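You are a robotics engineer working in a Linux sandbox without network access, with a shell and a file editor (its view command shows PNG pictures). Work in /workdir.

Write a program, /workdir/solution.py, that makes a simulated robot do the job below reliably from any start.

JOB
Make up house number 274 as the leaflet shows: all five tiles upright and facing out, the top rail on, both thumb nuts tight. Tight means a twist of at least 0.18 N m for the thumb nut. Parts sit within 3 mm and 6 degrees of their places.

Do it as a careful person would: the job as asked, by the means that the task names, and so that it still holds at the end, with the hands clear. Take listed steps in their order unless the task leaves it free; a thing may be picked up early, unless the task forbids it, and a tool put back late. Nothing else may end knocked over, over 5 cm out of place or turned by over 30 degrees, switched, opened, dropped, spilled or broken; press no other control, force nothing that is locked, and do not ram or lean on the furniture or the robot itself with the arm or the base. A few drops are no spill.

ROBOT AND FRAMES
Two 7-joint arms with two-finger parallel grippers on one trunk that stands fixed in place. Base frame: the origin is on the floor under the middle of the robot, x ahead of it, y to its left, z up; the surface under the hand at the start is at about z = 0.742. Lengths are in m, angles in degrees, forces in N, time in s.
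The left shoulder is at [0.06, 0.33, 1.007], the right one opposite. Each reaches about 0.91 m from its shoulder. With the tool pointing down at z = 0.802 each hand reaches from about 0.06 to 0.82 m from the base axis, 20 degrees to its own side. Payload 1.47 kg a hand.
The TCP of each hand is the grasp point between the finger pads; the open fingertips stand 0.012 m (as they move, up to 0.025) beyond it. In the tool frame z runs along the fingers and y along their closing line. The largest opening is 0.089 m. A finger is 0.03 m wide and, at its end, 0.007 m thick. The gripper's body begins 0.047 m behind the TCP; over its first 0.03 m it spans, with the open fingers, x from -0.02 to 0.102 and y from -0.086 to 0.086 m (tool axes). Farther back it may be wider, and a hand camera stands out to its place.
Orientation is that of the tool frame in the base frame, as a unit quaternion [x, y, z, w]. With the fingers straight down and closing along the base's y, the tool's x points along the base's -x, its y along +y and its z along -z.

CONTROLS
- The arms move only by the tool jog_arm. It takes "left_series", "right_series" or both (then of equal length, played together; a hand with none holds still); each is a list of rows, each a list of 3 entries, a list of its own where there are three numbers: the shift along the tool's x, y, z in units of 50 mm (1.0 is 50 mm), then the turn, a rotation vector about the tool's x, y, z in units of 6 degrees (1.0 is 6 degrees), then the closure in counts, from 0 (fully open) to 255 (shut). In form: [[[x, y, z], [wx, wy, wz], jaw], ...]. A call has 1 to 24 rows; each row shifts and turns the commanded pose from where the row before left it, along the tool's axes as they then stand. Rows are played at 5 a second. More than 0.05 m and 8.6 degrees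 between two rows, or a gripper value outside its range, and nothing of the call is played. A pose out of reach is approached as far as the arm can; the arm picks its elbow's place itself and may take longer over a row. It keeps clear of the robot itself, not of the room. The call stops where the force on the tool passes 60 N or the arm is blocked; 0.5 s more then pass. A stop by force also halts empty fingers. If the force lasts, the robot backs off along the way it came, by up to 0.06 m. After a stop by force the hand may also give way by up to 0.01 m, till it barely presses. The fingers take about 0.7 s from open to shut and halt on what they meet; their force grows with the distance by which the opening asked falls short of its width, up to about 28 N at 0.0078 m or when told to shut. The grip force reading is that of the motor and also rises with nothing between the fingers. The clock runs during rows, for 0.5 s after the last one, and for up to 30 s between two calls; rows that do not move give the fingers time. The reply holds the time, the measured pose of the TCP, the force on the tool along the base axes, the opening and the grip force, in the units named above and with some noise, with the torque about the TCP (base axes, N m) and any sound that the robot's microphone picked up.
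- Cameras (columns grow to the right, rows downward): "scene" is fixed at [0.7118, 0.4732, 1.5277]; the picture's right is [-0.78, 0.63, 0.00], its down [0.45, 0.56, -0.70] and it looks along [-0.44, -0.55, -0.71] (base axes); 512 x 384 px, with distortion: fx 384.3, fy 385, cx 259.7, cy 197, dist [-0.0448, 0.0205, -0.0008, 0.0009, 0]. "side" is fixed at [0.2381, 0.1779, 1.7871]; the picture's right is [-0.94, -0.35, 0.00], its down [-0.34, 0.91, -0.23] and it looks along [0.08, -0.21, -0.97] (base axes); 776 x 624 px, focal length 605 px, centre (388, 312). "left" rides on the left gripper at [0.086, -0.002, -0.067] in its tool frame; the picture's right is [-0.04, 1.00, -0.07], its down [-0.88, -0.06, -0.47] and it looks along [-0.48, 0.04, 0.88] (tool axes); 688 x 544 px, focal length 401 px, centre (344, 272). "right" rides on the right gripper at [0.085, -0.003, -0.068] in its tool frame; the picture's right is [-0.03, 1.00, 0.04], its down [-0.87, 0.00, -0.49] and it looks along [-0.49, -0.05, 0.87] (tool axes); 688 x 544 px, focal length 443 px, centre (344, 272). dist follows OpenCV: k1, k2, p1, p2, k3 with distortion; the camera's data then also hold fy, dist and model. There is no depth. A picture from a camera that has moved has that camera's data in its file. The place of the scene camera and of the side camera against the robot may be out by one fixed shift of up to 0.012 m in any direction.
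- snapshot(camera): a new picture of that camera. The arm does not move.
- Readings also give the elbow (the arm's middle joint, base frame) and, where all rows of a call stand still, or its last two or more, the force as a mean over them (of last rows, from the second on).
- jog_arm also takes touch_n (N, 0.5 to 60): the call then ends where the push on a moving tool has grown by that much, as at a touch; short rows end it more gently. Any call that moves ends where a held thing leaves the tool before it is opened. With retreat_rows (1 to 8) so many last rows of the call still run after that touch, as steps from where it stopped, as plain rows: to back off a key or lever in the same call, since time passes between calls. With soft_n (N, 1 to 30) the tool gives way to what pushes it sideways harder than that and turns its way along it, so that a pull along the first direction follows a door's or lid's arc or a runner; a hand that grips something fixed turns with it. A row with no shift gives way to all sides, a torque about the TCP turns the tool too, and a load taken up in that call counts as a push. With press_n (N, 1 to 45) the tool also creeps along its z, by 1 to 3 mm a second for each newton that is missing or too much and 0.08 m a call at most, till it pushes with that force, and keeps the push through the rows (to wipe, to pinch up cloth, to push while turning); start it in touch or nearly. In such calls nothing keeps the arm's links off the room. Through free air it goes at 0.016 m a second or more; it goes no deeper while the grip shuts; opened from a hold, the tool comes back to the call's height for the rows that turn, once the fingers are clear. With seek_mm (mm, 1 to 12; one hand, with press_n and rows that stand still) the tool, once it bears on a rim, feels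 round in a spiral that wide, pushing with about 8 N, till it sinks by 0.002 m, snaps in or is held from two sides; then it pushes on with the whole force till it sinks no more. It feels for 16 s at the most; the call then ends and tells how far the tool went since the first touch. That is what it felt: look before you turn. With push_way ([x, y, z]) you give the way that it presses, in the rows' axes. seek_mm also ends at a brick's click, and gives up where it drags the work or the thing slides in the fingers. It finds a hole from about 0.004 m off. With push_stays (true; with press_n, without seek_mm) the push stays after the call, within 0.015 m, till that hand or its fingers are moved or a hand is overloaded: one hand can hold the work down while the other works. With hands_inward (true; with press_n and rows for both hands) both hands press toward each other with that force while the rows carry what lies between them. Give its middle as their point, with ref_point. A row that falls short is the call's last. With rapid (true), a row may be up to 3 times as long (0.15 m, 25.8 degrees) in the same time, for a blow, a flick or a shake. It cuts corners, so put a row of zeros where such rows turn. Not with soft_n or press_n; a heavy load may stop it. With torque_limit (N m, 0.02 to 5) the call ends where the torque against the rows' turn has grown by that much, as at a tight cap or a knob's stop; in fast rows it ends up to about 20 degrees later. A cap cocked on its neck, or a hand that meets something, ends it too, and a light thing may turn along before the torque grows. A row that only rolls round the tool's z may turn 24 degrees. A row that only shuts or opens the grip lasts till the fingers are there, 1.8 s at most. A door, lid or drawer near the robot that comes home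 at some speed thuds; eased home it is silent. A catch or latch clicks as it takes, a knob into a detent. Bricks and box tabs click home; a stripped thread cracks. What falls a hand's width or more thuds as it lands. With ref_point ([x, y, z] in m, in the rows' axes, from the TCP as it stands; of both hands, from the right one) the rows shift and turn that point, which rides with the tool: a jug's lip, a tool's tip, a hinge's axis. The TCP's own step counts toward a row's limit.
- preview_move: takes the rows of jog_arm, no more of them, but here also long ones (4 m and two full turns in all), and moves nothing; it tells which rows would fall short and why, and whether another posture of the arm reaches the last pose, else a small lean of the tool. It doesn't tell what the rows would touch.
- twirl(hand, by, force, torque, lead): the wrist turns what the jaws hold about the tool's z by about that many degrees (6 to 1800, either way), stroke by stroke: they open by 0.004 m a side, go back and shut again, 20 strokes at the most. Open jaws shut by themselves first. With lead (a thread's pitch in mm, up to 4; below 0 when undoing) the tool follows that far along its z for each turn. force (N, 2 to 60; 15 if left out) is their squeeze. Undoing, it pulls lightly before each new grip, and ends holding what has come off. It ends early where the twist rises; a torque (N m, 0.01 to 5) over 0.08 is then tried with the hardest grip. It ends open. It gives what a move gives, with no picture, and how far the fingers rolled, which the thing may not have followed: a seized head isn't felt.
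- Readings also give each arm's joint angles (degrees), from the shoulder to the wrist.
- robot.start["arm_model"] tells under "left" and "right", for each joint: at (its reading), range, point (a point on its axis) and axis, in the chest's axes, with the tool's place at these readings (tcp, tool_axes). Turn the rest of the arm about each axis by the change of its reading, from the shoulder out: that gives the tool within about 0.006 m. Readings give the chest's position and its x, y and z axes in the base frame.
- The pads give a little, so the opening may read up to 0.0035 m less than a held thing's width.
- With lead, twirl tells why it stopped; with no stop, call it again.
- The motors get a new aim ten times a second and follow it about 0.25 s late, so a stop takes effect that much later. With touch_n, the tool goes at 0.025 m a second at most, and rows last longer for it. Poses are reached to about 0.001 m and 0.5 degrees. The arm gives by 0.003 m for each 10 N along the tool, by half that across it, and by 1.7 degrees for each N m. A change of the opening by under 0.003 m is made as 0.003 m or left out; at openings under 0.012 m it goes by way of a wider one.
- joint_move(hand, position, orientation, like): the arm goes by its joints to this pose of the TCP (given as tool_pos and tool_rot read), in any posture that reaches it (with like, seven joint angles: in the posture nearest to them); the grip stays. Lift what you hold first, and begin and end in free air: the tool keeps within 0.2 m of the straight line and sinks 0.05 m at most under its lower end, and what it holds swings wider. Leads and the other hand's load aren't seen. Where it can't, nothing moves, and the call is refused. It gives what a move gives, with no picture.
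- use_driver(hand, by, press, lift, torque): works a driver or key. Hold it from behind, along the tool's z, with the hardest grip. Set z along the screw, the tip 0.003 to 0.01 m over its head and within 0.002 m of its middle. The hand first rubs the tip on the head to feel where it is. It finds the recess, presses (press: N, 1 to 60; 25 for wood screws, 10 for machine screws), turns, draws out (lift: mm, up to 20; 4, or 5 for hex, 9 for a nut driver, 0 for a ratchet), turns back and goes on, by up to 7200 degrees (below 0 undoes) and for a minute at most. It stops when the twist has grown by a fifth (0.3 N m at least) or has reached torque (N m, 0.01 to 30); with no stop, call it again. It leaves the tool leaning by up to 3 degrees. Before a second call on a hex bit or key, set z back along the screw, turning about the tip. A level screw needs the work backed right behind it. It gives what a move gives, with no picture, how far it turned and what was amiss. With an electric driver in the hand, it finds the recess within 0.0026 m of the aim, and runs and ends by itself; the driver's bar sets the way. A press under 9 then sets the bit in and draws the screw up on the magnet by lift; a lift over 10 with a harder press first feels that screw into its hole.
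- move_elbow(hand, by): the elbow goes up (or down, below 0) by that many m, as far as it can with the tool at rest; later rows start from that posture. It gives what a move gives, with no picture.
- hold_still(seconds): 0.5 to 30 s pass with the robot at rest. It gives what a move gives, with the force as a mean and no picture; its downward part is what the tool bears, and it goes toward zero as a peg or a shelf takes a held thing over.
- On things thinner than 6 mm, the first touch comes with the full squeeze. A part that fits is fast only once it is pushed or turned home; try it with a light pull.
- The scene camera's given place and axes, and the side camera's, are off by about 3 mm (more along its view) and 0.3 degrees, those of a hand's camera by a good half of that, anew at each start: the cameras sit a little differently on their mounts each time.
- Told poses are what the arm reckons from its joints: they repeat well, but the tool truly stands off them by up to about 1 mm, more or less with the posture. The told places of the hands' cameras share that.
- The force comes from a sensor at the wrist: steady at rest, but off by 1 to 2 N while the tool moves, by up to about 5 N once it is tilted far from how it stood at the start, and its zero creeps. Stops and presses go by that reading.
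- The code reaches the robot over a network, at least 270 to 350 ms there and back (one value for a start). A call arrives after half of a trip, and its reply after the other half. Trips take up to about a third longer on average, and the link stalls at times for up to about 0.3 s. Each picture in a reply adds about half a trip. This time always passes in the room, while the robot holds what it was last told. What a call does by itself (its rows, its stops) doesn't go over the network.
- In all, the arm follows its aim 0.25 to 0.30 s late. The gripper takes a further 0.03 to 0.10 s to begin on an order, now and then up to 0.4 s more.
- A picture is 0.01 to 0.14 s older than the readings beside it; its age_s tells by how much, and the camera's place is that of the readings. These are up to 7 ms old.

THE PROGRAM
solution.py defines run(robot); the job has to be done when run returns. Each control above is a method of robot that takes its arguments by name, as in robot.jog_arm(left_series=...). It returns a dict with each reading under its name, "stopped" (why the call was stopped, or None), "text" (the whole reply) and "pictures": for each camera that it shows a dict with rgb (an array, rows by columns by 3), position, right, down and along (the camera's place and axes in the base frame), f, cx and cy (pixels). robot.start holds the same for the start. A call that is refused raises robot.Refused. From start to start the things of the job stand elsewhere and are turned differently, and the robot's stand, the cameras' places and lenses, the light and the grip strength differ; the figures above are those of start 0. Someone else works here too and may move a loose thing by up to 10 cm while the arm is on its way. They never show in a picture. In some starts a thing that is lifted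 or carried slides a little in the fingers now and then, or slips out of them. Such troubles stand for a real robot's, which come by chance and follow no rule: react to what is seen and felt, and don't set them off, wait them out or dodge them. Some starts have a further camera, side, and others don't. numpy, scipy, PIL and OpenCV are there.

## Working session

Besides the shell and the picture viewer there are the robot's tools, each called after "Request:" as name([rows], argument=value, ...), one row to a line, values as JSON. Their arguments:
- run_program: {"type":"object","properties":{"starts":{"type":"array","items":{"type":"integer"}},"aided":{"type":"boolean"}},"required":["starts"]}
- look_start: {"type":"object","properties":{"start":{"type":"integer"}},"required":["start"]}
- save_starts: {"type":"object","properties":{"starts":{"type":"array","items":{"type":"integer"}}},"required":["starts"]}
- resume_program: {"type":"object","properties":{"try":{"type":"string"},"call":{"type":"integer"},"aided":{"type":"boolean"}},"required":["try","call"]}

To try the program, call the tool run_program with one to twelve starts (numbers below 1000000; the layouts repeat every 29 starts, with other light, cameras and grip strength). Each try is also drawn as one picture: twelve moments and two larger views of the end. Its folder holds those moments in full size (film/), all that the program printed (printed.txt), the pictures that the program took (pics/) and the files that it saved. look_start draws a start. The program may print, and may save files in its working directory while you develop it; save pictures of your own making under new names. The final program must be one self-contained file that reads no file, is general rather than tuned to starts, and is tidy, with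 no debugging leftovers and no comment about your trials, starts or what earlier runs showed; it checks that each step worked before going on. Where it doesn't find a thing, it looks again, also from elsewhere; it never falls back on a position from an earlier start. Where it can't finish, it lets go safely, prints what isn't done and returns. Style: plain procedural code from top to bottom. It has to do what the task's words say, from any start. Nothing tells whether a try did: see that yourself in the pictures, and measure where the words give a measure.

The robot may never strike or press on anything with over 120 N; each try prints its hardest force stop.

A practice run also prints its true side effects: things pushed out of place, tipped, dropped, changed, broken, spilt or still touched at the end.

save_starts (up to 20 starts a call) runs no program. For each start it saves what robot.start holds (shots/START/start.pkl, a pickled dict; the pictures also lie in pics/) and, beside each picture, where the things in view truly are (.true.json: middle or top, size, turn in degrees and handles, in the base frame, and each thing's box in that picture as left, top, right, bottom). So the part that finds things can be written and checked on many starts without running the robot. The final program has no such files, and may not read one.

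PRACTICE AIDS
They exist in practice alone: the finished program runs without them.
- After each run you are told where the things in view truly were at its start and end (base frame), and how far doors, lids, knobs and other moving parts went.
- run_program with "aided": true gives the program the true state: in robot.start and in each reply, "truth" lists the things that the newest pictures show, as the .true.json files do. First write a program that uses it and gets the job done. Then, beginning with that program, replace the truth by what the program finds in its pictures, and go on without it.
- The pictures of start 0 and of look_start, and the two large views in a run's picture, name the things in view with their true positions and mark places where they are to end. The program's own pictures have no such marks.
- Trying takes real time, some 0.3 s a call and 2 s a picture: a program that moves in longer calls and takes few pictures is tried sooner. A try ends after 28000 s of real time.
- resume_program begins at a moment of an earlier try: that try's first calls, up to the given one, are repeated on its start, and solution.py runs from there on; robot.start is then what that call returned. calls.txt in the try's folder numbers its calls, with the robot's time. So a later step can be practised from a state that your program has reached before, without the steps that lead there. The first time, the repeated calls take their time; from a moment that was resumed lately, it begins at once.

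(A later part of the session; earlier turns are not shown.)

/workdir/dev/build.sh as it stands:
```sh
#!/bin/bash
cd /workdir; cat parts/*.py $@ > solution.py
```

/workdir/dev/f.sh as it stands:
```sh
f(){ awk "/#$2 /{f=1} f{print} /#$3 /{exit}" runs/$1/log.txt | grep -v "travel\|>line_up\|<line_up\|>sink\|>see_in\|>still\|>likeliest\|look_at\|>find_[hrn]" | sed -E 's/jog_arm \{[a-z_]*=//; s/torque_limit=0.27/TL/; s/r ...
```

Request:
run_program(starts=[1012,1007,1041,1036,1030,1014,1032,1034])

```text
start 1012: the program ran to its end; ended at 1151 s after 482 calls; force stops 0; side effects: none; picture: runs/039_start1012/film.png
truly, at the start (base frame, m): sprig tile middle [0.342, 0.1, 0.787], turned -39.0 degrees; number two tile middle [0.396, 0.056, 0.787], turned -39.0 degrees; number seven tile middle [0.603, -0.154, 0.787], turned 141.0 degrees; number four tile middle [0.504, -0.03, 0.787], turned 141.0 degrees; sprig tile middle [0.657, -0.197, 0.787], turned 141.0 degrees; top rail middle [0.712, -0.113, 0.76], turned -35.0 degrees; thumb nut middle [0.509, 0.231, 0.748], turned -178.0 degrees; thumb nut middle [0.627, 0.044, 0.748], turned -173.0 degrees; number one tile middle [0.549, -0.11, 0.787], turned -39.0 degrees; number nine tile middle [0.45, 0.013, 0.787], turned -39.0 degrees; slotted holder middle [0.423, 0.035, 0.752], turned -39.0 degrees; slotted holder middle [0.63, -0.176, 0.752], turned -39.0 degrees; number five tile middle [0.711, -0.241, 0.787], turned -39.0 degrees; leaflet middle [0.756, 0.282, 0.871], turned -48.0 degrees; sign frame middle [0.692, 0.063, 0.806], turned -41.0 degrees
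truly, at the end (base frame, m): sprig tile middle [0.611, 0.134, 0.803], turned -41.0 degrees; number two tile middle [0.652, 0.099, 0.803], turned -41.0 degrees; number seven tile middle [0.692, 0.063, 0.803], turned -41.0 degrees; number four tile middle [0.732, 0.027, 0.803], turned -41.0 degrees; sprig tile middle [0.773, -0.009, 0.803], turned -41.0 degrees; top rail middle [0.692, 0.063, 0.856], turned -42.0 degrees; thumb nut middle [0.583, 0.158, 0.856], turned -163.0 degrees; thumb nut middle [0.8, -0.032, 0.856], turned 122.0 degrees
Done: the five tiles and the rail are in place, and both nuts are tight.

start 1007: the program ran to its end; ended at 1192 s after 502 calls; force stops 0; side effects: none; picture: runs/039_start1007/film.png
truly, at the start (base frame, m): sprig tile middle [0.428, 0.072, 0.787], turned 144.0 degrees; number two tile middle [0.728, -0.224, 0.787], turned -39.0 degrees; number seven tile middle [0.368, 0.116, 0.787], turned 145.0 degrees; number four tile middle [0.671, -0.178, 0.787], turned 140.0 degrees; sprig tile middle [0.547, -0.016, 0.787], turned 145.0 degrees; top rail middle [0.58, 0.091, 0.758], turned -36.0 degrees; thumb nut middle [0.567, 0.399, 0.746], turned 50.0 degrees; thumb nut middle [0.751, -0.056, 0.746], turned -120.0 degrees; number nine tile middle [0.487, 0.028, 0.787], turned -36.0 degrees; slotted holder middle [0.458, 0.05, 0.75], turned -36.0 degrees; sign frame middle [0.72, 0.096, 0.808], turned -46.0 degrees
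truly, at the end (base frame, m): sprig tile middle [0.64, 0.179, 0.805], turned -46.0 degrees; number two tile middle [0.68, 0.137, 0.805], turned -46.0 degrees; number seven tile middle [0.72, 0.097, 0.805], turned -46.0 degrees; number four tile middle [0.76, 0.054, 0.805], turned -46.0 degrees; sprig tile middle [0.801, 0.013, 0.805], turned -46.0 degrees; top rail middle [0.72, 0.095, 0.861], turned -46.0 degrees; thumb nut middle [0.613, 0.206, 0.861], turned -147.0 degrees; thumb nut middle [0.828, -0.015, 0.861], turned 175.0 degrees
truly, parts that move: door lever turns from 0 (shut) to 40 (open) degrees: -0 at the start, -0 to -0 on the way, -0 at the end
Done: the five tiles and the rail are in place, and both nuts are tight.

start 1041: the program ran to its end; ended at 1046 s after 429 calls; force stops 0; side effects: none; picture: runs/039_start1041/film.png
truly, at the start (base frame, m): sprig tile middle [0.342, 0.1, 0.787], turned -39.0 degrees; number two tile middle [0.396, 0.056, 0.787], turned -39.0 degrees; number seven tile middle [0.603, -0.154, 0.787], turned 141.0 degrees; number four tile middle [0.504, -0.03, 0.787], turned 141.0 degrees; sprig tile middle [0.657, -0.197, 0.787], turned 141.0 degrees; top rail middle [0.712, -0.113, 0.76], turned -35.0 degrees; thumb nut middle [0.509, 0.231, 0.748], turned -178.0 degrees; thumb nut middle [0.627, 0.044, 0.748], turned -173.0 degrees; number nine tile middle [0.45, 0.013, 0.787], turned -39.0 degrees; slotted holder middle [0.423, 0.035, 0.752], turned -39.0 degrees; number one tile middle [0.549, -0.11, 0.787], turned -39.0 degrees; sign frame middle [0.692, 0.063, 0.806], turned -41.0 degrees; slotted holder middle [0.63, -0.176, 0.752], turned -39.0 degrees
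truly, at the end (base frame, m): sprig tile middle [0.611, 0.133, 0.803], turned -41.0 degrees; number two tile middle [0.651, 0.098, 0.803], turned -41.0 degrees; number seven tile middle [0.692, 0.063, 0.803], turned -41.0 degrees; number four tile middle [0.733, 0.027, 0.803], turned -41.0 degrees; sprig tile middle [0.773, -0.008, 0.803], turned -41.0 degrees; top rail middle [0.692, 0.062, 0.856], turned -41.0 degrees; thumb nut middle [0.584, 0.157, 0.856], turned -148.0 degrees; thumb nut middle [0.801, -0.033, 0.856], turned 122.0 degrees; door lever middle [0.518, 0.793, 1.023], turned to -0.0 degrees (shut 0.0, open 40.0)
truly, parts that move: door lever turns from 0 (shut) to 40 (open) degrees: -0 at the start, -0 to -0 on the way, -0 at the end
Done: the five tiles and the rail are in place, and both nuts are tight.

start 1036: the program ran to its end; ended at 1108 s after 475 calls; force stops 0; side effects: none; picture: runs/039_start1036/film.png
truly, at the start (base frame, m): sprig tile middle [0.428, 0.072, 0.787], turned 144.0 degrees; number two tile middle [0.728, -0.224, 0.787], turned -39.0 degrees; number seven tile middle [0.368, 0.116, 0.787], turned 145.0 degrees; number four tile middle [0.671, -0.178, 0.787], turned 140.0 degrees; sprig tile middle [0.547, -0.016, 0.787], turned 145.0 degrees; top rail middle [0.58, 0.091, 0.758], turned -36.0 degrees; thumb nut middle [0.567, 0.399, 0.746], turned 50.0 degrees; thumb nut middle [0.751, -0.056, 0.746], turned -120.0 degrees; number nine tile middle [0.487, 0.028, 0.787], turned -36.0 degrees; slotted holder middle [0.458, 0.05, 0.75], turned -36.0 degrees; sign frame middle [0.72, 0.096, 0.808], turned -46.0 degrees
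truly, at the end (base frame, m): sprig tile middle [0.64, 0.179, 0.805], turned -46.0 degrees; number two tile middle [0.68, 0.137, 0.805], turned -46.0 degrees; number seven tile middle [0.72, 0.096, 0.805], turned -46.0 degrees; number four tile middle [0.76, 0.055, 0.805], turned -46.0 degrees; sprig tile middle [0.8, 0.013, 0.805], turned -46.0 degrees; top rail middle [0.72, 0.097, 0.861], turned -46.0 degrees; thumb nut middle [0.612, 0.207, 0.861], turned -146.0 degrees; thumb nut middle [0.827, -0.014, 0.861], turned 172.0 degrees
Done: the five tiles and the rail are in place, and both nuts are tight.

start 1030: the program ran to its end; ended at 1267 s after 499 calls; force stops 0; side effects: none; picture: runs/039_start1030/film.png
truly, at the start (base frame, m): sprig tile middle [0.412, 0.038, 0.778], turned 143.0 degrees; number two tile middle [0.524, -0.045, 0.778], turned 143.0 degrees; number seven tile middle [0.696, -0.2, 0.778], turned 138.0 degrees; number four tile middle [0.356, 0.08, 0.778], turned 143.0 degrees; sprig tile middle [0.644, -0.153, 0.778], turned 138.0 degrees; top rail middle [0.604, 0.066, 0.75], turned -52.0 degrees; thumb nut middle [0.473, 0.162, 0.739], turned 28.0 degrees; thumb nut middle [0.875, -0.092, 0.739], turned 160.0 degrees; number nine tile middle [0.468, -0.003, 0.778], turned -37.0 degrees; number one tile middle [0.593, -0.106, 0.778], turned -42.0 degrees; slotted holder middle [0.44, 0.017, 0.742], turned -37.0 degrees; slotted holder middle [0.67, -0.177, 0.742], turned -42.0 degrees; number five tile middle [0.747, -0.247, 0.778], turned -42.0 degrees; sign frame middle [0.704, 0.071, 0.797], turned -45.0 degrees
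truly, at the end (base frame, m): sprig tile middle [0.626, 0.148, 0.794], turned -45.0 degrees; number two tile middle [0.665, 0.11, 0.794], turned -45.0 degrees; number seven tile middle [0.703, 0.072, 0.794], turned -45.0 degrees; number four tile middle [0.741, 0.034, 0.794], turned -45.0 degrees; sprig tile middle [0.78, -0.005, 0.794], turned -45.0 degrees; top rail middle [0.703, 0.071, 0.848], turned -45.0 degrees; thumb nut middle [0.6, 0.174, 0.848], turned -119.0 degrees; thumb nut middle [0.806, -0.032, 0.848], turned 86.0 degrees
A part slipped out of the fingers; looking for it.
Done: the five tiles and the rail are in place, and both nuts are tight.

start 1014: the program ran to its end; ended at 1235 s after 480 calls; force stops 0; side effects: none; picture: runs/039_start1014/film.png
truly, at the start (base frame, m): sprig tile middle [0.672, 0.222, 0.783], turned 84.0 degrees; number two tile middle [0.564, -0.27, 0.783], turned -94.0 degrees; number seven tile middle [0.65, 0.005, 0.783], turned 85.0 degrees; number four tile middle [0.665, 0.149, 0.783], turned 84.0 degrees; sprig tile middle [0.567, -0.197, 0.783], turned -92.0 degrees; top rail middle [0.713, -0.048, 0.754], turned -99.0 degrees; thumb nut middle [0.534, 0.193, 0.742], turned -124.0 degrees; thumb nut middle [0.699, -0.295, 0.742], turned -156.0 degrees; number one tile middle [0.57, -0.125, 0.783], turned -92.0 degrees; slotted holder middle [0.566, -0.234, 0.746], turned -92.0 degrees; number five tile middle [0.562, -0.343, 0.783], turned -92.0 degrees
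truly, at the end (base frame, m): sprig tile middle [0.802, -0.152, 0.8], turned -93.0 degrees; number two tile middle [0.812, 0.016, 0.8], turned -93.0 degrees; number seven tile middle [0.809, -0.04, 0.8], turned -93.0 degrees; number four tile middle [0.805, -0.097, 0.8], turned -93.0 degrees; sprig tile middle [0.815, 0.072, 0.8], turned -93.0 degrees; top rail middle [0.809, -0.04, 0.856], turned -93.0 degrees; thumb nut middle [0.817, 0.111, 0.856], turned -34.0 degrees; thumb nut middle [0.799, -0.192, 0.856], turned 98.0 degrees
Done: the five tiles and the rail are in place, and both nuts are tight.

start 1032: the program ran to its end; ended at 1029 s after 412 calls; force stops 0; side effects: none; picture: runs/039_start1032/film.png
truly, at the start (base frame, m): sprig tile middle [0.346, 0.134, 0.784], turned 137.0 degrees; number two tile middle [0.594, -0.191, 0.784], turned 123.0 degrees; number seven tile middle [0.452, 0.034, 0.784], turned 138.0 degrees; number four tile middle [0.293, 0.183, 0.784], turned 137.0 degrees; sprig tile middle [0.634, -0.252, 0.784], turned 124.0 degrees; top rail middle [0.622, 0.01, 0.755], turned -59.0 degrees; thumb nut middle [0.485, 0.169, 0.743], turned 48.0 degrees; thumb nut middle [0.729, -0.188, 0.743], turned 67.0 degrees; number nine tile middle [0.399, 0.084, 0.784], turned -43.0 degrees; slotted holder middle [0.373, 0.109, 0.747], turned -43.0 degrees; number one tile middle [0.553, -0.131, 0.784], turned -56.0 degrees; slotted holder middle [0.614, -0.221, 0.747], turned -56.0 degrees
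truly, at the end (base frame, m): sprig tile middle [0.61, 0.152, 0.801], turned -52.0 degrees; number two tile middle [0.645, 0.107, 0.801], turned -52.0 degrees; number seven tile middle [0.68, 0.063, 0.801], turned -52.0 degrees; number four tile middle [0.715, 0.018, 0.801], turned -52.0 degrees; sprig tile middle [0.75, -0.026, 0.801], turned -52.0 degrees; top rail middle [0.68, 0.062, 0.857], turned -52.0 degrees; thumb nut middle [0.586, 0.182, 0.857], turned -89.0 degrees; thumb nut middle [0.773, -0.056, 0.857], turned 125.0 degrees
Done: the five tiles and the rail are in place, and both nuts are tight.

start 1034: the program ran to its end; ended at 1217 s after 507 calls; force stops 0; side effects: none; picture: runs/039_start1034/film.png
truly, at the start (base frame, m): sprig tile middle [0.573, -0.141, 0.779], turned 95.0 degrees; number two tile middle [0.618, 0.225, 0.779], turned -98.0 degrees; number seven tile middle [0.598, 0.087, 0.779], turned -97.0 degrees; number four tile middle [0.627, 0.294, 0.779], turned 82.0 degrees; sprig tile middle [0.579, -0.21, 0.779], turned 96.0 degrees; top rail middle [0.677, 0.001, 0.751], turned -101.0 degrees; thumb nut middle [0.753, 0.171, 0.74], turned -6.0 degrees; thumb nut middle [0.701, -0.185, 0.74], turned 57.0 degrees; number five tile middle [0.586, -0.28, 0.779], turned -84.0 degrees; slotted holder middle [0.576, -0.176, 0.743], turned -84.0 degrees; number one tile middle [0.566, -0.072, 0.779], turned -84.0 degrees; number nine tile middle [0.608, 0.156, 0.779], turned -98.0 degrees; slotted holder middle [0.613, 0.191, 0.743], turned -98.0 degrees; star piece middle [0.612, -0.485, 0.74], turned -63.0 degrees
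truly, at the end (base frame, m): sprig tile middle [0.809, 0.117, 0.795], turned -97.0 degrees; number two tile middle [0.803, 0.064, 0.795], turned -97.0 degrees; number seven tile middle [0.797, 0.01, 0.795], turned -97.0 degrees; number four tile middle [0.791, -0.044, 0.795], turned -97.0 degrees; sprig tile middle [0.784, -0.098, 0.795], turned -97.0 degrees; top rail middle [0.796, 0.01, 0.849], turned -97.0 degrees; thumb nut middle [0.813, 0.153, 0.849], turned -122.0 degrees; thumb nut middle [0.78, -0.136, 0.849], turned 7.0 degrees; corner piece middle [0.496, -0.562, 0.739], turned -67.0 degrees
Done: the five tiles and the rail are in place, and both nuts are tight.
```

```bash
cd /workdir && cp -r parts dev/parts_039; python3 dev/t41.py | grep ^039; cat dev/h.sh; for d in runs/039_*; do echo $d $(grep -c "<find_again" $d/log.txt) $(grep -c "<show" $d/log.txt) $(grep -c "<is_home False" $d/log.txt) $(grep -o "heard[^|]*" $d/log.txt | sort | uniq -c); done
```

```text
039:1007 R l0 a180 dr0.00 107@2269 T0.34
039:1007 - l50 a60 dr0.02 39@2262 T0.40
039:1012 R l0 a180 dr0.00 158@2142 T0.28
039:1014 - l40 a90 dr-0.25 83@2336 T0.24
039:1014 - l40 a120 dr0.04 89@2371 T0.37
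039:1030 R l0 a180 dr-0.01 31@2558 T0.36
039:1030 - l50 a90 dr-0.06 86@2522 T0.38
039:1032 R l0 a180 dr0.00 177@2159 T0.33
039:1032 - l40 a90 dr-0.02 55@2127 T0.25
039:1034 - l40 a90 dr-0.02 1@2255 T0.37
039:1034 - l40 a120 dr-0.02 121@964 T-0.03 120@1085 121@1446 113@1560 114@2156 23@2180 T0.34
039:1036 R l0 a180 dr0.00 105@2269 T0.32
039:1036 - l49 a60 dr0.28 25@2245 T0.43
039:1041 R l0 a180 dr0.00 144@2126 T0.27
039:1041 - l50 a90 dr0.11 73@343 T0.03 71@684 67@1110 68@1359 75@1975 90@2066 16@2082 T0.40
#!/bin/bash
# high-level log on one line per move
python3 - "$@" <<'P'
import sys,re
for d in sys.argv[1:]:
    o='== '+d
    for l in open('/workdir/runs/'+d+'/log.txt'):
        l=l.strip();m=re.match(r'#(\d+)',l)
        if m:
            n=m[1]
            if 'heard' in l:o+=' [#%s %s]'%(n,l[l.index('heard'):][:30])
            if re.search('leaves|left the|slip|REFUSED|blocked',l):o+=' [#%s %s]'%(n,l[-60:])
        if l.startswith('>take'):
            b=re.search(r'>take ([A-Z]+\w*)',l)[1];h=re.search(r'hold=<(\S+) \S+ \S+ y(\S+) t(\S+)@(\S+)>',l)
            o+='\n#%s %s %s y%d l%d%s w%.0f%s'%(n,b,re.search(r'hand=(\w)',l)[1],float(h[2]),float(h[3]),'' if abs((float(h[4])-float(h[2])+180)%360-180)<90 else '-',1000*float(re.search(r'width=(\S+)',l)[1]),'' if 'last=True' in l else ' via')
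        elif l.startswith('<sink'):o+=' s%.0f'%(1000*float(l.split()[1]))
        elif l.startswith('<show'):o+=' SHOW#%s(%s)'%(n,l[-3:])
        elif l.startswith('<is_home'):o+=' home%s(%s)'%(l.split()[1][0],l[-3:])
        elif l.startswith('<find_again'):o+=' FIND#%s(%s)'%(n,l[-3:])
        elif re.match('<(take|deliver|run_down) False',l):o+=' %sF#%s(%s)'%(l.split()[0][1:],n,l[-3:])
    print(o)
P
runs/039_start1007 0 1 0
runs/039_start1012 1 0 0
runs/039_start1014 0 0 0
runs/039_start1030 1 2 0 1 heard: thud
runs/039_start1032 0 0 0
runs/039_start1034 0 0 0
runs/039_start1036 0 0 0
runs/039_start1041 0 0 0
```

```bash
cd /workdir && bash dev/h.sh 039_start1012 039_start1030; sed -n '/>fit_nut 1/,$p' runs/039_start1012/log.txt | sed -n '/>run_down/,$p' | grep -E "torque_limit|<tighten|<run_down|plan_strokes \{|stopped" | sed -E 's/jog_arm \{[a-z_]*=//; s/torque_limit=0.27/TL/; s/ rapid=False//; s/the commanded pose.*//; s/^ +//; s/ \(\w+ hand\)//; s/ q \[[^]]*\]//; s/: the torque grew.*//' | cut -c1-170
```

```text
== 039_start1012
#30 TILEsprig l y0 l0 w8 s43 s8 homeT(.64)
#50 TILEsprig r y0 l0 w8 via s2 s-0
#71 TILEsprig l y0 l40 w8 s43 s7 homeT(.69)
#97 TILE2 l y0 l0 w8 s43 s8 homeT(.62)
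#119 TILE7 r y90 l20 w48 s44 s24 homeT(.71)
#145 TILE4 l y-90 l50- w48 s43 s24 homeT(.80)
#172 RAIL l y0 l30 w19 takeF#176(.40) FIND#199(.40)
#199 RAIL l y0 l30 w19 s6 homeT(.79)
#221 NUT l y0 l0 w24 s7 s6 homeT(.86)
#297 NUT r y0 l40 w24 s5 s5 homeT(.84)
== 039_start1030
#28 TILEsprig l y180 l10- w8 s43 s8 homeT(.64)
#50 TILEsprig r y0 l0 w8 via s1 s1
#71 TILEsprig l y0 l30 w8 s44 s7 homeT(.69)
#96 TILE2 l y180 l10- w8 s43 s9 homeT(.69)
#120 TILE7 r y180 l10 w8 via s21 SHOW#144(.62) [#145 heard: thud] [#146 ng left the tool; the commanded pose is now the measured one] deliverF#146(.62) deliverF#146(.62) FIND#173(.81)
#173 TILE7 r y0 l90- w48 via
#186 TILE7 l y0 l0 w8 SHOW#200(.72) s54 s9 homeT(.72)
#216 TILE4 l y-90 l40- w48 s43 s23 homeT(.77)
#241 RAIL l y0 l15 w19 s6 homeT(.72)
#266 NUT l y0 l0 w24 s7 s7 homeT(.79)
#371 NUT r y0 l50 w24 s7 s7 homeT(.83)
<plan_strokes {hold=<-8.3 0.0 29.4 y0.0 t50.0@0> width=0.024 opening=0.036 pinch=[-0.0111, 0.0, 0.0201] steady=True cost=14.84 hand=right start=<799.6 -33.1 857.7 y63.5 t
#332 13 TL} <792.8 -33.0 881.0 y1.1 t49.8@0> w24.7 F [0.2, -2.7, -1.9] T [0.26, -0.28, 0.31] stopped in row 11
<tighten -0.001486
#359 13 TL} <791.5 -33.2 881.0 y4.6 t50.0@5> w23.3 F [-0.8, -2.4, -1.8] T [0.28, -0.23, 0.29] stopped in row 10
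#362 13 TL} <792.4 -34.0 881.7 y7.1 t50.0@7> w24.5 F [-0.3, -3.2, -1.5] T [0.28, -0.3, 0.31] stopped in row 9
#365 13 TL} <792.5 -33.2 882.1 y6.4 t50.2@6> w24.7 F [0.6, -2.8, -1.6] T [0.31, -0.37, 0.34] stopped in row 10
#368 13 TL} <792.7 -34.3 881.1 y11.5 t49.9@11> w24.5 F [-0.4, -2.0, -2.1] T [0.27, -0.35, 0.24] stopped in row 9
#371 13 TL} <792.3 -33.8 881.5 y8.5 t49.8@8> w23.5 F [-0.5, -2.9, -2.1] T [0.31, -0.33, 0.3] stopped in row 9
#374 13 TL} <793.0 -34.2 881.6 y12.0 t49.9@11> w23.5 F [1.7, -2.8, -1.8] T [0.26, -0.34, 0.26] stopped in row 9
#377 13 TL} <792.3 -34.7 881.5 y13.3 t50.1@13> w24.5 F [0.6, -2.4, -1.3] T [0.28, -0.32, 0.23] stopped in row 9
#380 13 TL} <792.2 -33.2 881.4 y4.0 t50.0@4> w24.7 F [-0.3, -2.4, -1.3] T [0.29, -0.35, 0.3] stopped in row 10
#383 13 TL} <792.6 -34.3 881.6 y12.1 t50.1@11> w24.7 F [0.3, -1.7, -1.5] T [0.31, -0.33, 0.27] stopped in row 9
#386 13 TL} <791.9 -33.2 880.8 y8.3 t49.9@8> w24.0 F [-0.6, -2.1, -2.2] T [0.29, -0.33, 0.28] stopped in row 9
#389 13 TL} <792.7 -34.0 881.3 y6.4 t50.0@6> w23.3 F [0.2, -2.5, -1.8] T [0.31, -0.33, 0.3] stopped in row 9
#392 13 TL} <792.4 -33.0 881.4 y7.7 t50.0@7> w24.5 F [-0.6, -2.7, -1.6] T [0.29, -0.33, 0.28] stopped in row 9
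#395 13 TL} <792.5 -34.6 881.5 y10.6 t49.9@10> w24.7 F [-0.7, -2.2, -1.7] T [0.3, -0.35, 0.29] stopped in row 9
#398 13 TL} <792.7 -33.4 881.6 y5.0 t49.9@5> w24.5 F [1.1, -2.4, -2.0] T [0.3, -0.31, 0.31] stopped in row 10
#401 13 TL} <792.7 -33.6 881.6 y7.1 t49.9@6> w23.3 F [0.3, -2.7, -1.3] T [0.32, -0.31, 0.33] stopped in row 9
#404 13 TL} <792.5 -34.5 881.2 y11.4 t50.0@10> w24.5 F [1.2, -4.3, -2.2] T [0.31, -0.32, 0.29] stopped in row 9
#407 13 TL} <792.9 -33.2 881.9 y6.5 t50.0@6> w24.7 F [0.0, -3.2, -1.8] T [0.25, -0.35, 0.28] stopped in row 10
#410 13 TL} <792.7 -33.8 881.6 y6.0 t49.9@6> w24.7 F [-0.6, -2.3, -2.2] T [0.28, -0.33, 0.31] stopped in row 10
#413 13 TL} <792.9 -34.0 881.3 y8.3 t49.9@8> w23.3 F [0.4, -3.0, -2.2] T [0.3, -0.31, 0.3] stopped in row 9
#416 13 TL} <792.0 -32.5 881.8 y0.4 t50.2@0> w23.5 F [0.6, -2.9, -0.4] T [0.21, -0.21, 0.3] stopped in row 10
#419 13 TL} <792.4 -33.3 881.6 y4.0 t50.2@3> w24.7 F [0.6, -3.5, -2.1] T [0.31, -0.29, 0.36] stopped in row 10
#422 13 TL} <792.5 -32.4 881.1 y-3.4 t49.8@-3> w24.0 F [-0.9, -3.6, -1.3] T [0.21, -0.24, 0.39] stopped in row 12
#425 13 TL} <793.3 -33.3 881.5 y1.4 t49.7@1> w24.7 F [1.2, -3.3, -2.3] T [0.2, -0.31, 0.31] stopped in row 11
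#428 13 TL} <792.6 -33.5 881.2 y7.3 t50.2@7> w24.5 F [-0.3, -2.9, -2.1] T [0.35, -0.34, 0.28] stopped in row 9
#431 13 TL} <792.2 -33.1 881.7 y7.9 t50.2@8> w23.3 F [-0.4, -2.3, -2.1] T [0.34, -0.35, 0.3] stopped in row 9
#434 13 TL} <792.4 -32.8 880.6 y-0.4 t49.9@0> w24.0 F [-0.9, -2.8, -1.4] T [0.3, -0.29, 0.34] stopped in row 10
#437 13 TL} <792.4 -33.3 882.8 y4.1 t50.0@4> w24.7 F [-0.7, -2.8, -2.2] T [0.28, -0.34, 0.32] stopped in row 10
#440 13 TL} <793.0 -33.8 881.1 y6.2 t49.9@6> w23.5 F [-0.6, -2.6, -2.0] T [0.11, -0.26, 0.25] stopped in row 10
#443 13 TL} <792.7 -33.6 881.7 y7.0 t50.2@7> w24.0 F [0.3, -2.8, -2.0] T [0.31, -0.26, 0.3] stopped in row 9
#446 13 TL} <792.5 -33.1 880.8 y2.2 t50.1@2> w24.7 F [-0.3, -3.1, -2.1] T [0.33, -0.34, 0.33] stopped in row 10
#449 13 TL} <792.3 -33.3 881.2 y3.9 t50.1@3> w24.5 F [-0.7, -3.3, -2.2] T [0.3, -0.28, 0.3] stopped in row 10
#452 13 TL} <792.4 -34.3 881.5 y10.9 t50.3@11> w23.3 F [1.2, -3.2, -2.1] T [0.25, -0.22, 0.27] stopped in row 9
#455 13 TL} <792.5 -33.4 881.4 y5.7 t50.0@5> w24.0 F [-0.3, -3.2, -2.3] T [0.36, -0.33, 0.3] stopped in row 10
#458 13 TL} <792.6 -33.5 881.4 y3.9 t50.0@3> w24.7 F [0.3, -3.4, -2.0] T [0.25, -0.36, 0.31] stopped in row 10
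#461 13 TL} <792.3 -34.3 881.8 y11.6 t50.1@11> w24.5 F [-0.5, -3.2, -2.2] T [0.25, -0.31, 0.25] stopped in row 9
#464 13 TL} <793.5 -36.0 881.1 y26.2 t50.1@26> w23.3 F [-0.9, -1.9, -2.3] T [0.22, -0.31, 0.06] stopped in row 8
#467 13 TL} <794.4 -38.4 881.4 y47.9 t50.5@47> w24.0 F [-0.6, -1.4, -2.2] T [0.2, -0.28, -0.05] stopped in row 4
<tighten 0.2204
<run_down 0.2204 NUT<800.5 -32.5 850.1 y63.5 t0.0@162> fit0.73
```

```bash
cd /workdir && source dev/f.sh; f 039_start1012 463 479 130; f 039_start1012 170 177 220; cat dev/twist.py; python3 dev/twist.py 039
```

```text
#463 7 rapid=False} <796.3 -39.3 881.6 y63.6 t50.1@63> w36.0 F [-1.0, -0.4, -2.0] T [0.24, -0.21, -0.09] 
#464 13 TL rapid=False} <793.5 -36.0 881.1 y26.2 t50.1@26> w23.3 F [-0.9, -1.9, -2.3] T [0.22, -0.31, 0.06] stopped in row 8: the 
#465 2} <793.6 -35.9 881.1 y26.2 t50.1@26> w36.5 F [-0.7, -2.1, -2.4] T [0.33, -0.33, 0.18] 
#466 5 rapid=False} <796.6 -40.3 881.9 y63.7 t50.2@63> w36.5 F [-1.0, -0.8, -1.9] T [0.27, -0.21, -0.07] 
#467 13 TL rapid=False} <794.4 -38.4 881.4 y47.9 t50.5@47> w24.0 F [-0.6, -1.4, -2.2] T [0.2, -0.28, -0.05] stopped in row 4: the 
#468 2} <794.4 -38.4 881.5 y48.0 t50.5@47> w36.0 F [-0.8, -1.1, -2.3] T [0.31, -0.27, 0.02] 
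#469 3 rapid=False} <796.0 -40.6 881.8 y63.3 t50.1@63> w36.0 F [-1.1, -0.4, -2.1] T [0.27, -0.22, -0.1] 
>tighten {hold=<-8.3 0.0 29.4 y0.0 t50.0@0> width=0.024 opening=0.036 pinch=[-0.0111, 0.0, 0.0201] steady=True cost=14.84 hand=rig
#470 2} <796.2 -40.6 881.5 y63.2 t50.1@63> w24.0 F [0.9, -0.8, -2.0] T [0.31, -0.2, -0.14] 
#471 1} <796.0 -40.4 881.5 y61.7 t50.1@62> w24.0 F [0.8, -0.7, -1.8] T [0.25, -0.23, -0.05] 
#472 1} <795.7 -40.2 881.5 y59.5 t50.1@60> w23.5 F [-0.1, -0.8, -1.8] T [0.23, -0.22, -0.01] 
#473 1} <795.5 -40.3 881.5 y57.6 t50.1@58> w23.3 F [-0.8, -1.4, -1.9] T [0.25, -0.2, 0.03] 
#474 1} <795.1 -40.3 881.5 y55.9 t50.1@56> w23.3 F [-0.6, -1.5, -2.0] T [0.35, -0.16, 0.17] 
#475 1} <794.7 -40.2 881.5 y54.0 t50.2@54> w23.3 F [-0.4, -1.6, -2.1] T [0.23, -0.35, 0.3] 
#476 2} <794.6 -40.1 881.5 y53.4 t50.2@53> w36.5 F [-1.1, -1.1, -2.0] T [0.3, -0.26, -0.03] 
<tighten 0.2204
#477 2} <794.6 -40.2 881.5 y53.4 t50.1@53> w36.5 F [-1.0, -1.1, -1.9] T [0.29, -0.24, -0.02] 
#478 4} <795.2 -39.1 921.9 y53.4 t50.1@53> w36.5 F [-1.0, -0.7, -1.9] T [0.25, -0.25, -0.04] 
<run_down 0.2204 NUT<800.5 -32.5 850.1 y63.5 t0.0@162> fit0.73
>is_home NUT<800.5 -32.5 850.1 y63.5 t0.0@162> fit0.73 <800.1 -34.0 850.1 y-41.5 t0.0@162>   [t1137 r1104]
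#479 24} <717.6 -85.8 1004.1 y-72.8 t32.3@29> w88.8 F [-0.4, -0.8, -1.6] T [0.18, -0.18, 0.06] 
#170 snapshot {camera=right} 
<is_home True TILE4<732.6 25.9 803.8 y-41.3 t0.0@162> fit0.80
<fit_tile None
>fit_rail 0   [t422 r414]
#171 10} <677.5 -71.3 945.9 y-40.5 t25.0@-51> w88.8 F [0.5, -1.7, -0.3] T [0.22, 0.04, 0.05] 
#172 snapshot {camera=right} 
<still_there True RAIL<711.6 -113.2 742.4 y-35.5 t0.0@-91> fit0.82
>plan RAIL<711.6 -113.2 742.4 y-35.5 t0.0@-91> fit0.82 <692.4 61.6 839.3 y-41.3 t0.0@162>   [t426 r417]
<plan {hold=<-3.0 0.0 31.1 y0.0 t30.0@0> width=0.0192 opening=0.0282 pinch=[-0.009, 0.0, 0.0215] steady=True cost=15.59 hand=left index=314 start=<711.6 -113.2 742.4 y-35.5 t0.0@-91> goal=<692.4 61.6 839.3 y-41.3 t0.0@16
>take RAIL<711.6 -113.2 742.4 y-35.5 t0.0@-91> fit0.82 {hold=<-3.0 0.0 31.1 y0.0 t30.0@0> width=0.0192 opening=0.0282 pinch=[-0.009, 0.0, 0.0215] steady=True cost=15.59 hand=left index=314 start=<711.6 -113.2 742.4 y-35.
>reach_for RAIL<711.6 -113.2 742.4 y-35.5 t0.0@-91> fit0.82 {hold=<-3.0 0.0 31.1 y0.0 t30.0@0> width=0.0192 opening=0.0282 pinch=[-0.009, 0.0, 0.0215] steady=True cost=15.59 hand=left index=314 start=<711.6 -113.2 742.4 
#173 23} <280.1 -479.3 1117.4 y-20.1 t0.4@-43> w88.8 F [-0.3, -0.3, -0.3] T [0.05, -0.06, -0.01] 
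#174 24} <686.2 -96.7 1027.7 y-35.5 t29.8@-36> w28.1 F [-0.3, -0.2, 0.8] T [0.07, 0.01, 0.03] 
#175 6} <708.3 -112.6 827.9 y-35.5 t29.9@-36> w28.1 F [-0.2, 0.2, 1.0] T [0.02, 0.03, -0.01] 
#176 snapshot {camera=left} 
<still_there False RAIL<711.6 -113.2 742.4 y-35.5 t0.0@-91> fit0.40
<reach_for False RAIL<711.6 -113.2 742.4 y-35.5 t0.0@-91> fit0.40
<take False RAIL<711.6 -113.2 742.4 y-35.5 t0.0@-91> fit0.40
#177 2} <708.1 -112.5 827.8 y-35.5 t29.8@-36> w28.1 F [0.0, 0.2, 0.9] T [0.02, 0.05, -0.02] 
import re,sys,glob,numpy as np
for d in sorted(g for a in sys.argv[1:] for g in glob.glob('/workdir/runs/'+a+'*')):
    on=False
    for l in open(d+'/log.txt'):
        if '>tighten' in l:R=[];on=True;h=re.search(r'hold=<\S+ \S+ \S+ \S+ t(\d+)',l)[1];c=np.array(eval(re.findall(r'\[[-\d., ]+\]',l)[-1]))
        if on and 'jog_arm' in l:
            p=np.array(list(map(float,re.search(r'} <(\S+) (\S+) (\S+)',l).groups())))/1000;F=np.array(eval(re.search(r' F (\[.*?\])',l)[1]))
            R.append((eval(re.search(r' T (\[.*?\])',l)[1])[2]+np.cross(p-c,F)[2],float(re.search(r' w(\S+)',l)[1])))
        if '<tighten' in l:
            on=False;print(d.split('start')[-1],'l'+h,' '.join('%d'%round(100*r[0]) for r in R),'=>',l.split()[1])
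1007 l0 -6 34 36 -1 => 0.3449
1007 l50 -18 21 19 -22 => 0.4038
1012 l0 1 28 32 0 => 0.2845
1012 l50 -7 -8 -6 -8 -7 -6 -4 -4 -3 2 3 2 6 4 9 14 12 13 21 17 21 21 22 => -0.001486
1012 l50 -13 -4 -1 3 17 31 -3 => 0.2204
1014 l40 28 67 58 34 => 0.2391
1014 l40 -5 31 31 -5 => 0.3653
1030 l0 -6 24 31 24 21 17 19 16 19 14 9 9 8 4 3 -2 -14 14 22 34 34 -2 => 0.3596
1030 l50 -2 39 34 -4 => 0.3807
1032 l0 4 32 38 -1 => 0.3305
1032 l40 -7 0 -5 3 0 22 37 -2 => 0.2508
1034 l40 -5 35 38 -1 => 0.3674
1034 l40 12 7 11 8 6 7 6 3 5 6 3 2 6 3 0 -1 2 -3 -1 -3 -3 -2 -7 -1 -1 -2 -4 -4 -5 -6 -2 -2 => -0.02944
1034 l40 9 36 33 32 33 24 23 18 18 12 6 5 13 24 30 32 41 34 33 39 46 37 41 32 22 37 27 26 19 20 23 -2 => 0.3437
1036 l0 -7 27 22 19 15 17 9 6 24 33 32 0 => 0.3193
1036 l50 -27 9 -2 8 -10 -1 -3 -14 -1 -3 -12 -18 -10 -2 0 27 25 -17 => 0.4265
1041 l0 1 23 31 -4 => 0.2702
1041 l50 -10 -12 -18 -12 -15 -18 -20 -20 -20 -12 -17 -18 -22 -18 -23 -26 -25 -26 -26 -22 -20 -16 -18 -19 -26 -15 -19 -17 -16 -17 -19 -12 => 0.03438
1041 l50 -15 7 23 14 21 29 -20 => 0.3961
```

```bash
cd /workdir && bash dev/build.sh && cp solution.py dev/solution_040.py && python3 -c "
import ast;s=open('solution.py').read();ast.parse(s);print(len(s.splitlines()),max(map(len,s.splitlines())))" && grep -n -i -E "open\(|pickle|truth|while |print\(|debug|todo" solution.py; python3 -m pyflakes solution.py 2>&1 | head -5; diff dev/solution_036.py solution.py | grep -c '^[<>]'
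```

```text
1885 120
1759:            print("A part slipped out of the fingers; looking for it.")
1882:        print("Done: the five tiles and the rail are in place, and both nuts are tight.")
1884:        print(f"Not done: {', '.join(step[0] for step in steps[done:])}. Stopped at the first of these: {trouble}.")
python3.13: No module named pyflakes
52
```

Request:
run_program(starts=[1013,1015,1016,1017,1018,1019,1020,1021])

```text
start 1013: the program ran to its end; ended at 1064 s after 424 calls; force stops 0; side effects: none; picture: runs/040_start1013/film.png
truly, at the start (base frame, m): sprig tile middle [0.564, 0.194, 0.783], turned 100.0 degrees; number two tile middle [0.551, 0.263, 0.783], turned -80.0 degrees; number seven tile middle [0.532, -0.341, 0.783], turned 89.0 degrees; number four tile middle [0.534, -0.271, 0.783], turned 88.0 degrees; sprig tile middle [0.589, 0.057, 0.783], turned 102.0 degrees; top rail middle [0.68, 0.111, 0.755], turned 90.0 degrees; thumb nut middle [0.62, 0.274, 0.744], turned -64.0 degrees; thumb nut middle [0.6, -0.183, 0.744], turned 3.0 degrees; number one tile middle [0.535, -0.201, 0.783], turned -91.0 degrees; slotted holder middle [0.533, -0.306, 0.748], turned -91.0 degrees; number five tile middle [0.531, -0.411, 0.783], turned -91.0 degrees; number nine tile middle [0.576, 0.125, 0.783], turned -80.0 degrees; slotted holder middle [0.57, 0.16, 0.748], turned -80.0 degrees; sign frame middle [0.753, -0.041, 0.802], turned -89.0 degrees
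truly, at the end (base frame, m): sprig tile middle [0.752, 0.067, 0.8], turned -89.0 degrees; number two tile middle [0.753, 0.013, 0.8], turned -89.0 degrees; number seven tile middle [0.753, -0.041, 0.8], turned -89.0 degrees; number four tile middle [0.754, -0.096, 0.8], turned -89.0 degrees; sprig tile middle [0.755, -0.15, 0.8], turned -89.0 degrees; top rail middle [0.753, -0.042, 0.853], turned 91.0 degrees; thumb nut middle [0.752, 0.105, 0.853], turned 12.0 degrees; thumb nut middle [0.755, -0.187, 0.853], turned 25.0 degrees; number five tile middle [0.531, -0.411, 0.783], turned -91.0 degrees
Done: the five tiles and the rail are in place, and both nuts are tight.

start 1015: the program ran to its end; ended at 944 s after 398 calls; force stops 0; side effects: none; picture: runs/040_start1015/film.png
truly, at the start (base frame, m): sprig tile middle [0.323, -0.02, 0.792], turned -84.0 degrees; number two tile middle [0.306, 0.133, 0.792], turned -84.0 degrees; number seven tile middle [0.299, -0.246, 0.792], turned 81.0 degrees; number four tile middle [0.287, -0.322, 0.792], turned -100.0 degrees; sprig tile middle [0.298, 0.21, 0.792], turned -83.0 degrees; top rail middle [0.384, -0.19, 0.762], turned -103.0 degrees; thumb nut middle [0.374, 0.215, 0.749], turned -17.0 degrees; thumb nut middle [0.494, -0.412, 0.749], turned 149.0 degrees; number one tile middle [0.312, -0.17, 0.792], turned -99.0 degrees; sign frame middle [0.501, -0.138, 0.814], turned -93.0 degrees; number nine tile middle [0.314, 0.056, 0.792], turned -84.0 degrees; slotted holder middle [0.293, -0.284, 0.753], turned -99.0 degrees; slotted holder middle [0.31, 0.095, 0.753], turned -84.0 degrees; number five tile middle [0.274, -0.398, 0.792], turned -99.0 degrees; leaflet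 middle [0.745, -0.172, 0.879], turned -98.0 degrees
truly, at the end (base frame, m): sprig tile middle [0.51, -0.018, 0.811], turned -94.0 degrees; number two tile middle [0.506, -0.078, 0.811], turned -94.0 degrees; number seven tile middle [0.502, -0.137, 0.811], turned -94.0 degrees; number four tile middle [0.497, -0.197, 0.811], turned -94.0 degrees; sprig tile middle [0.493, -0.257, 0.811], turned -94.0 degrees; top rail middle [0.502, -0.137, 0.87], turned -94.0 degrees; thumb nut middle [0.511, 0.022, 0.87], turned -177.0 degrees; thumb nut middle [0.491, -0.298, 0.87], turned -132.0 degrees; number five tile middle [0.274, -0.398, 0.792], turned -99.0 degrees; slotted holder middle [0.293, -0.284, 0.753], turned -99.0 degrees; star piece middle [0.343, -0.694, 0.748], turned -77.0 degrees; corner piece middle [0.216, -0.704, 0.748], turned -74.0 degrees
Done: the five tiles and the rail are in place, and both nuts are tight.

start 1016: the program ran to its end; ended at 894 s after 376 calls; force stops 0; side effects: none; picture: runs/040_start1016/film.png
truly, at the start (base frame, m): sprig tile middle [0.389, -0.178, 0.778], turned 105.0 degrees; number two tile middle [0.339, 0.231, 0.778], turned -85.0 degrees; number seven tile middle [0.41, -0.246, 0.778], turned -73.0 degrees; number four tile middle [0.346, 0.16, 0.778], turned -85.0 degrees; sprig tile middle [0.36, 0.019, 0.778], turned 97.0 degrees; top rail middle [0.493, -0.095, 0.75], turned -88.0 degrees; thumb nut middle [0.631, 0.137, 0.738], turned -25.0 degrees; thumb nut middle [0.681, -0.127, 0.738], turned 161.0 degrees; number five tile middle [0.43, -0.314, 0.778], turned -73.0 degrees; slotted holder middle [0.4, -0.212, 0.742], turned -73.0 degrees; number one tile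 middle [0.369, -0.109, 0.778], turned -73.0 degrees; number nine tile middle [0.353, 0.09, 0.778], turned -85.0 degrees; slotted holder middle [0.35, 0.125, 0.742], turned -85.0 degrees; star piece middle [0.521, -0.557, 0.738], turned -108.0 degrees; sign frame middle [0.594, -0.028, 0.798], turned -85.0 degrees
truly, at the end (base frame, m): sprig tile middle [0.584, 0.082, 0.795], turned -85.0 degrees; number two tile middle [0.589, 0.028, 0.795], turned -85.0 degrees; number seven tile middle [0.594, -0.027, 0.795], turned -85.0 degrees; number four tile middle [0.598, -0.082, 0.795], turned -85.0 degrees; sprig tile middle [0.604, -0.138, 0.795], turned -85.0 degrees; top rail middle [0.593, -0.028, 0.849], turned -85.0 degrees; thumb nut middle [0.581, 0.12, 0.849], turned 152.0 degrees; thumb nut middle [0.607, -0.175, 0.849], turned 125.0 degrees; number five tile middle [0.43, -0.314, 0.778], turned -73.0 degrees
Done: the five tiles and the rail are in place, and both nuts are tight.

start 1017: the program ran to its end; ended at 966 s after 394 calls; force stops 0; side effects: none; picture: runs/040_start1017/film.png
truly, at the start (base frame, m): sprig tile middle [0.515, -0.2, 0.788], turned -69.0 degrees; number two tile middle [0.468, -0.073, 0.788], turned -69.0 degrees; number seven tile middle [0.639, -0.328, 0.788], turned 141.0 degrees; number four tile middle [0.444, -0.01, 0.788], turned 111.0 degrees; sprig tile middle [0.691, -0.371, 0.788], turned 141.0 degrees; top rail middle [0.611, -0.051, 0.761], turned 130.0 degrees; thumb nut middle [0.438, 0.063, 0.75], turned -86.0 degrees; thumb nut middle [0.762, -0.302, 0.75], turned -70.0 degrees; number one tile middle [0.587, -0.285, 0.788], turned -39.0 degrees; number nine tile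 middle [0.492, -0.136, 0.788], turned -69.0 degrees; slotted holder middle [0.665, -0.349, 0.754], turned -39.0 degrees; slotted holder middle [0.48, -0.105, 0.754], turned -69.0 degrees; number five tile middle [0.743, -0.414, 0.788], turned -39.0 degrees; sign frame middle [0.727, -0.106, 0.807], turned -51.0 degrees
truly, at the end (base frame, m): sprig tile middle [0.66, -0.023, 0.804], turned -51.0 degrees; number two tile middle [0.694, -0.065, 0.804], turned -51.0 degrees; number seven tile middle [0.726, -0.105, 0.804], turned -51.0 degrees; number four tile middle [0.761, -0.147, 0.804], turned -51.0 degrees; sprig tile middle [0.794, -0.188, 0.804], turned -51.0 degrees; top rail middle [0.726, -0.106, 0.856], turned 129.0 degrees; thumb nut middle [0.638, 0.004, 0.856], turned -93.0 degrees; thumb nut middle [0.816, -0.215, 0.856], turned -107.0 degrees
Done: the five tiles and the rail are in place, and both nuts are tight.

start 1018: the program ran to its end; ended at 942 s after 392 calls; force stops 0; side effects: none; picture: runs/040_start1018/film.png
truly, at the start (base frame, m): sprig tile middle [0.31, 0.165, 0.778], turned 134.0 degrees; number two tile middle [0.451, 0.013, 0.778], turned 133.0 degrees; number seven tile middle [0.61, -0.205, 0.778], turned 135.0 degrees; number four tile middle [0.357, 0.114, 0.778], turned 133.0 degrees; sprig tile middle [0.659, -0.254, 0.778], turned 135.0 degrees; top rail middle [0.629, -0.063, 0.751], turned -54.0 degrees; thumb nut middle [0.488, 0.142, 0.739], turned 41.0 degrees; thumb nut middle [0.78, -0.218, 0.739], turned -127.0 degrees; number nine tile middle [0.404, 0.063, 0.778], turned -47.0 degrees; number one tile middle [0.562, -0.156, 0.778], turned -45.0 degrees; slotted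 holder middle [0.381, 0.089, 0.743], turned -47.0 degrees; slotted holder middle [0.634, -0.23, 0.743], turned -45.0 degrees; sign frame middle [0.692, 0.049, 0.797], turned -49.0 degrees; number five tile middle [0.707, -0.304, 0.778], turned -45.0 degrees; leaflet middle [0.821, 0.194, 0.86], turned -47.0 degrees
truly, at the end (base frame, m): sprig tile middle [0.622, 0.131, 0.794], turned -49.0 degrees; number two tile middle [0.657, 0.09, 0.794], turned -49.0 degrees; number seven tile middle [0.692, 0.049, 0.794], turned -49.0 degrees; number four tile middle [0.727, 0.009, 0.794], turned -49.0 degrees; sprig tile middle [0.762, -0.032, 0.794], turned -49.0 degrees; top rail middle [0.692, 0.048, 0.847], turned -49.0 degrees; thumb nut middle [0.598, 0.158, 0.847], turned 70.0 degrees; thumb nut middle [0.786, -0.06, 0.847], turned 99.0 degrees
Done: the five tiles and the rail are in place, and both nuts are tight.

start 1019: the program ran to its end; ended at 833 s after 347 calls; force stops 0; side effects: none; picture: runs/040_start1019/film.png
truly, at the start (base frame, m): sprig tile middle [0.491, 0.223, 0.798], turned 83.0 degrees; number two tile middle [0.552, -0.274, 0.798], turned -90.0 degrees; number seven tile middle [0.554, -0.348, 0.798], turned 91.0 degrees; number four tile middle [0.481, 0.149, 0.798], turned 83.0 degrees; sprig tile middle [0.462, 0.003, 0.798], turned -96.0 degrees; top rail middle [0.567, 0.101, 0.769], turned -97.0 degrees; thumb nut middle [0.587, 0.352, 0.757], turned -119.0 degrees; thumb nut middle [0.704, -0.262, 0.757], turned 122.0 degrees; number one tile middle [0.55, -0.201, 0.798], turned -89.0 degrees; number nine tile middle [0.472, 0.076, 0.798], turned -97.0 degrees; slotted holder middle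 [0.476, 0.113, 0.761], turned -97.0 degrees; slotted holder middle [0.553, -0.311, 0.761], turned -89.0 degrees; number five tile middle [0.556, -0.422, 0.798], turned -89.0 degrees; sign frame middle [0.687, -0.014, 0.819], turned -90.0 degrees
truly, at the end (base frame, m): sprig tile middle [0.688, -0.129, 0.816], turned -90.0 degrees; number two tile middle [0.686, 0.045, 0.816], turned -90.0 degrees; number seven tile middle [0.688, -0.014, 0.816], turned -90.0 degrees; number four tile middle [0.688, -0.072, 0.816], turned -90.0 degrees; sprig tile middle [0.686, 0.102, 0.816], turned -90.0 degrees; top rail middle [0.686, -0.013, 0.872], turned -90.0 degrees; thumb nut middle [0.686, 0.14, 0.872], turned 47.0 degrees; thumb nut middle [0.688, -0.168, 0.872], turned -86.0 degrees; corner piece middle [0.445, -0.594, 0.756], turned -95.0 degrees; number five tile middle [0.556, -0.422, 0.798], turned -89.0 degrees
Done: the five tiles and the rail are in place, and both nuts are tight.

start 1020: the program ran to its end; ended at 749 s after 324 calls; force stops 0; side effects: none; picture: runs/040_start1020/film.png
truly, at the start (base frame, m): sprig tile middle [0.348, -0.111, 0.797], turned 96.0 degrees; number two tile middle [0.359, -0.541, 0.797], turned -87.0 degrees; number seven tile middle [0.364, -0.258, 0.797], turned -85.0 degrees; number four tile middle [0.34, -0.037, 0.797], turned 96.0 degrees; sprig tile middle [0.362, -0.615, 0.797], turned 93.0 degrees; top rail middle [0.458, -0.407, 0.767], turned -106.0 degrees; thumb nut middle [0.542, -0.068, 0.755], turned -8.0 degrees; thumb nut middle [0.461, -0.744, 0.755], turned 77.0 degrees; number nine tile middle [0.356, -0.185, 0.797], turned -84.0 degrees; slotted holder middle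 [0.352, -0.148, 0.759], turned -84.0 degrees; number five tile middle [0.366, -0.689, 0.797], turned -87.0 degrees; sign frame middle [0.553, -0.357, 0.817], turned -88.0 degrees; slotted holder middle [0.361, -0.578, 0.759], turned -87.0 degrees; number one tile middle [0.356, -0.467, 0.797], turned -87.0 degrees
truly, at the end (base frame, m): sprig tile middle [0.55, -0.242, 0.814], turned -88.0 degrees; number two tile middle [0.551, -0.3, 0.814], turned -88.0 degrees; number seven tile middle [0.552, -0.356, 0.814], turned -88.0 degrees; number four tile middle [0.554, -0.414, 0.814], turned -88.0 degrees; sprig tile middle [0.555, -0.471, 0.814], turned -88.0 degrees; top rail middle [0.553, -0.356, 0.871], turned -89.0 degrees; thumb nut middle [0.548, -0.202, 0.871], turned 170.0 degrees; thumb nut middle [0.557, -0.511, 0.871], turned 31.0 degrees; number one tile middle [0.355, -0.467, 0.797], turned -88.0 degrees; slotted holder middle [0.36, -0.578, 0.759], turned -88.0 degrees; number five tile middle [0.365, -0.689, 0.797], turned -88.0 degrees; number nine tile middle [0.356, -0.185, 0.797], turned -84.0 degrees; sign frame middle [0.553, -0.357, 0.817], turned -88.0 degrees
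truly, parts that move: door turns from 0 (shut) to 100 (open) degrees: 0 at the start, 0 to 0 on the way, 0 at the end
Done: the five tiles and the rail are in place, and both nuts are tight.

start 1021: the program ran to its end; ended at 884 s after 379 calls; force stops 0; side effects: none; picture: runs/040_start1021/film.png
truly, at the start (base frame, m): sprig tile middle [0.38, 0.252, 0.779], turned 100.0 degrees; number two tile middle [0.426, -0.327, 0.779], turned -78.0 degrees; number seven tile middle [0.41, -0.254, 0.779], turned 102.0 degrees; number four tile middle [0.392, 0.179, 0.779], turned 100.0 degrees; sprig tile middle [0.417, 0.033, 0.779], turned -80.0 degrees; top rail middle [0.496, -0.032, 0.749], turned -81.0 degrees; thumb nut middle [0.573, 0.22, 0.737], turned 74.0 degrees; thumb nut middle [0.524, -0.306, 0.737], turned 10.0 degrees; number nine tile middle [0.405, 0.106, 0.779], turned -80.0 degrees; number one tile middle [0.395, -0.182, 0.779], turned -78.0 degrees; slotted holder middle [0.399, 0.143, 0.741], turned -80.0 degrees; slotted holder middle [0.418, -0.291, 0.741], turned -78.0 degrees; sign frame middle [0.608, -0.079, 0.799], turned -87.0 degrees; number five tile middle [0.442, -0.399, 0.779], turned -78.0 degrees
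truly, at the end (base frame, m): sprig tile middle [0.614, -0.194, 0.796], turned -87.0 degrees; number two tile middle [0.604, -0.02, 0.796], turned -87.0 degrees; number seven tile middle [0.607, -0.079, 0.796], turned -87.0 degrees; number four tile middle [0.612, -0.137, 0.796], turned -87.0 degrees; sprig tile middle [0.601, 0.037, 0.796], turned -87.0 degrees; top rail middle [0.608, -0.078, 0.853], turned -87.0 degrees; thumb nut middle [0.599, 0.076, 0.853], turned 45.0 degrees; thumb nut middle [0.616, -0.233, 0.853], turned 131.0 degrees; number five tile middle [0.442, -0.399, 0.779], turned -78.0 degrees; corner piece middle [0.421, -0.612, 0.736], turned -105.0 degrees; slotted holder middle [0.418, -0.291, 0.741], turned -78.0 degrees
Done: the five tiles and the rail are in place, and both nuts are tight.
```

```bash
cd /workdir; cmp solution.py dev/solution_040.py && echo same
```

```text
same
```

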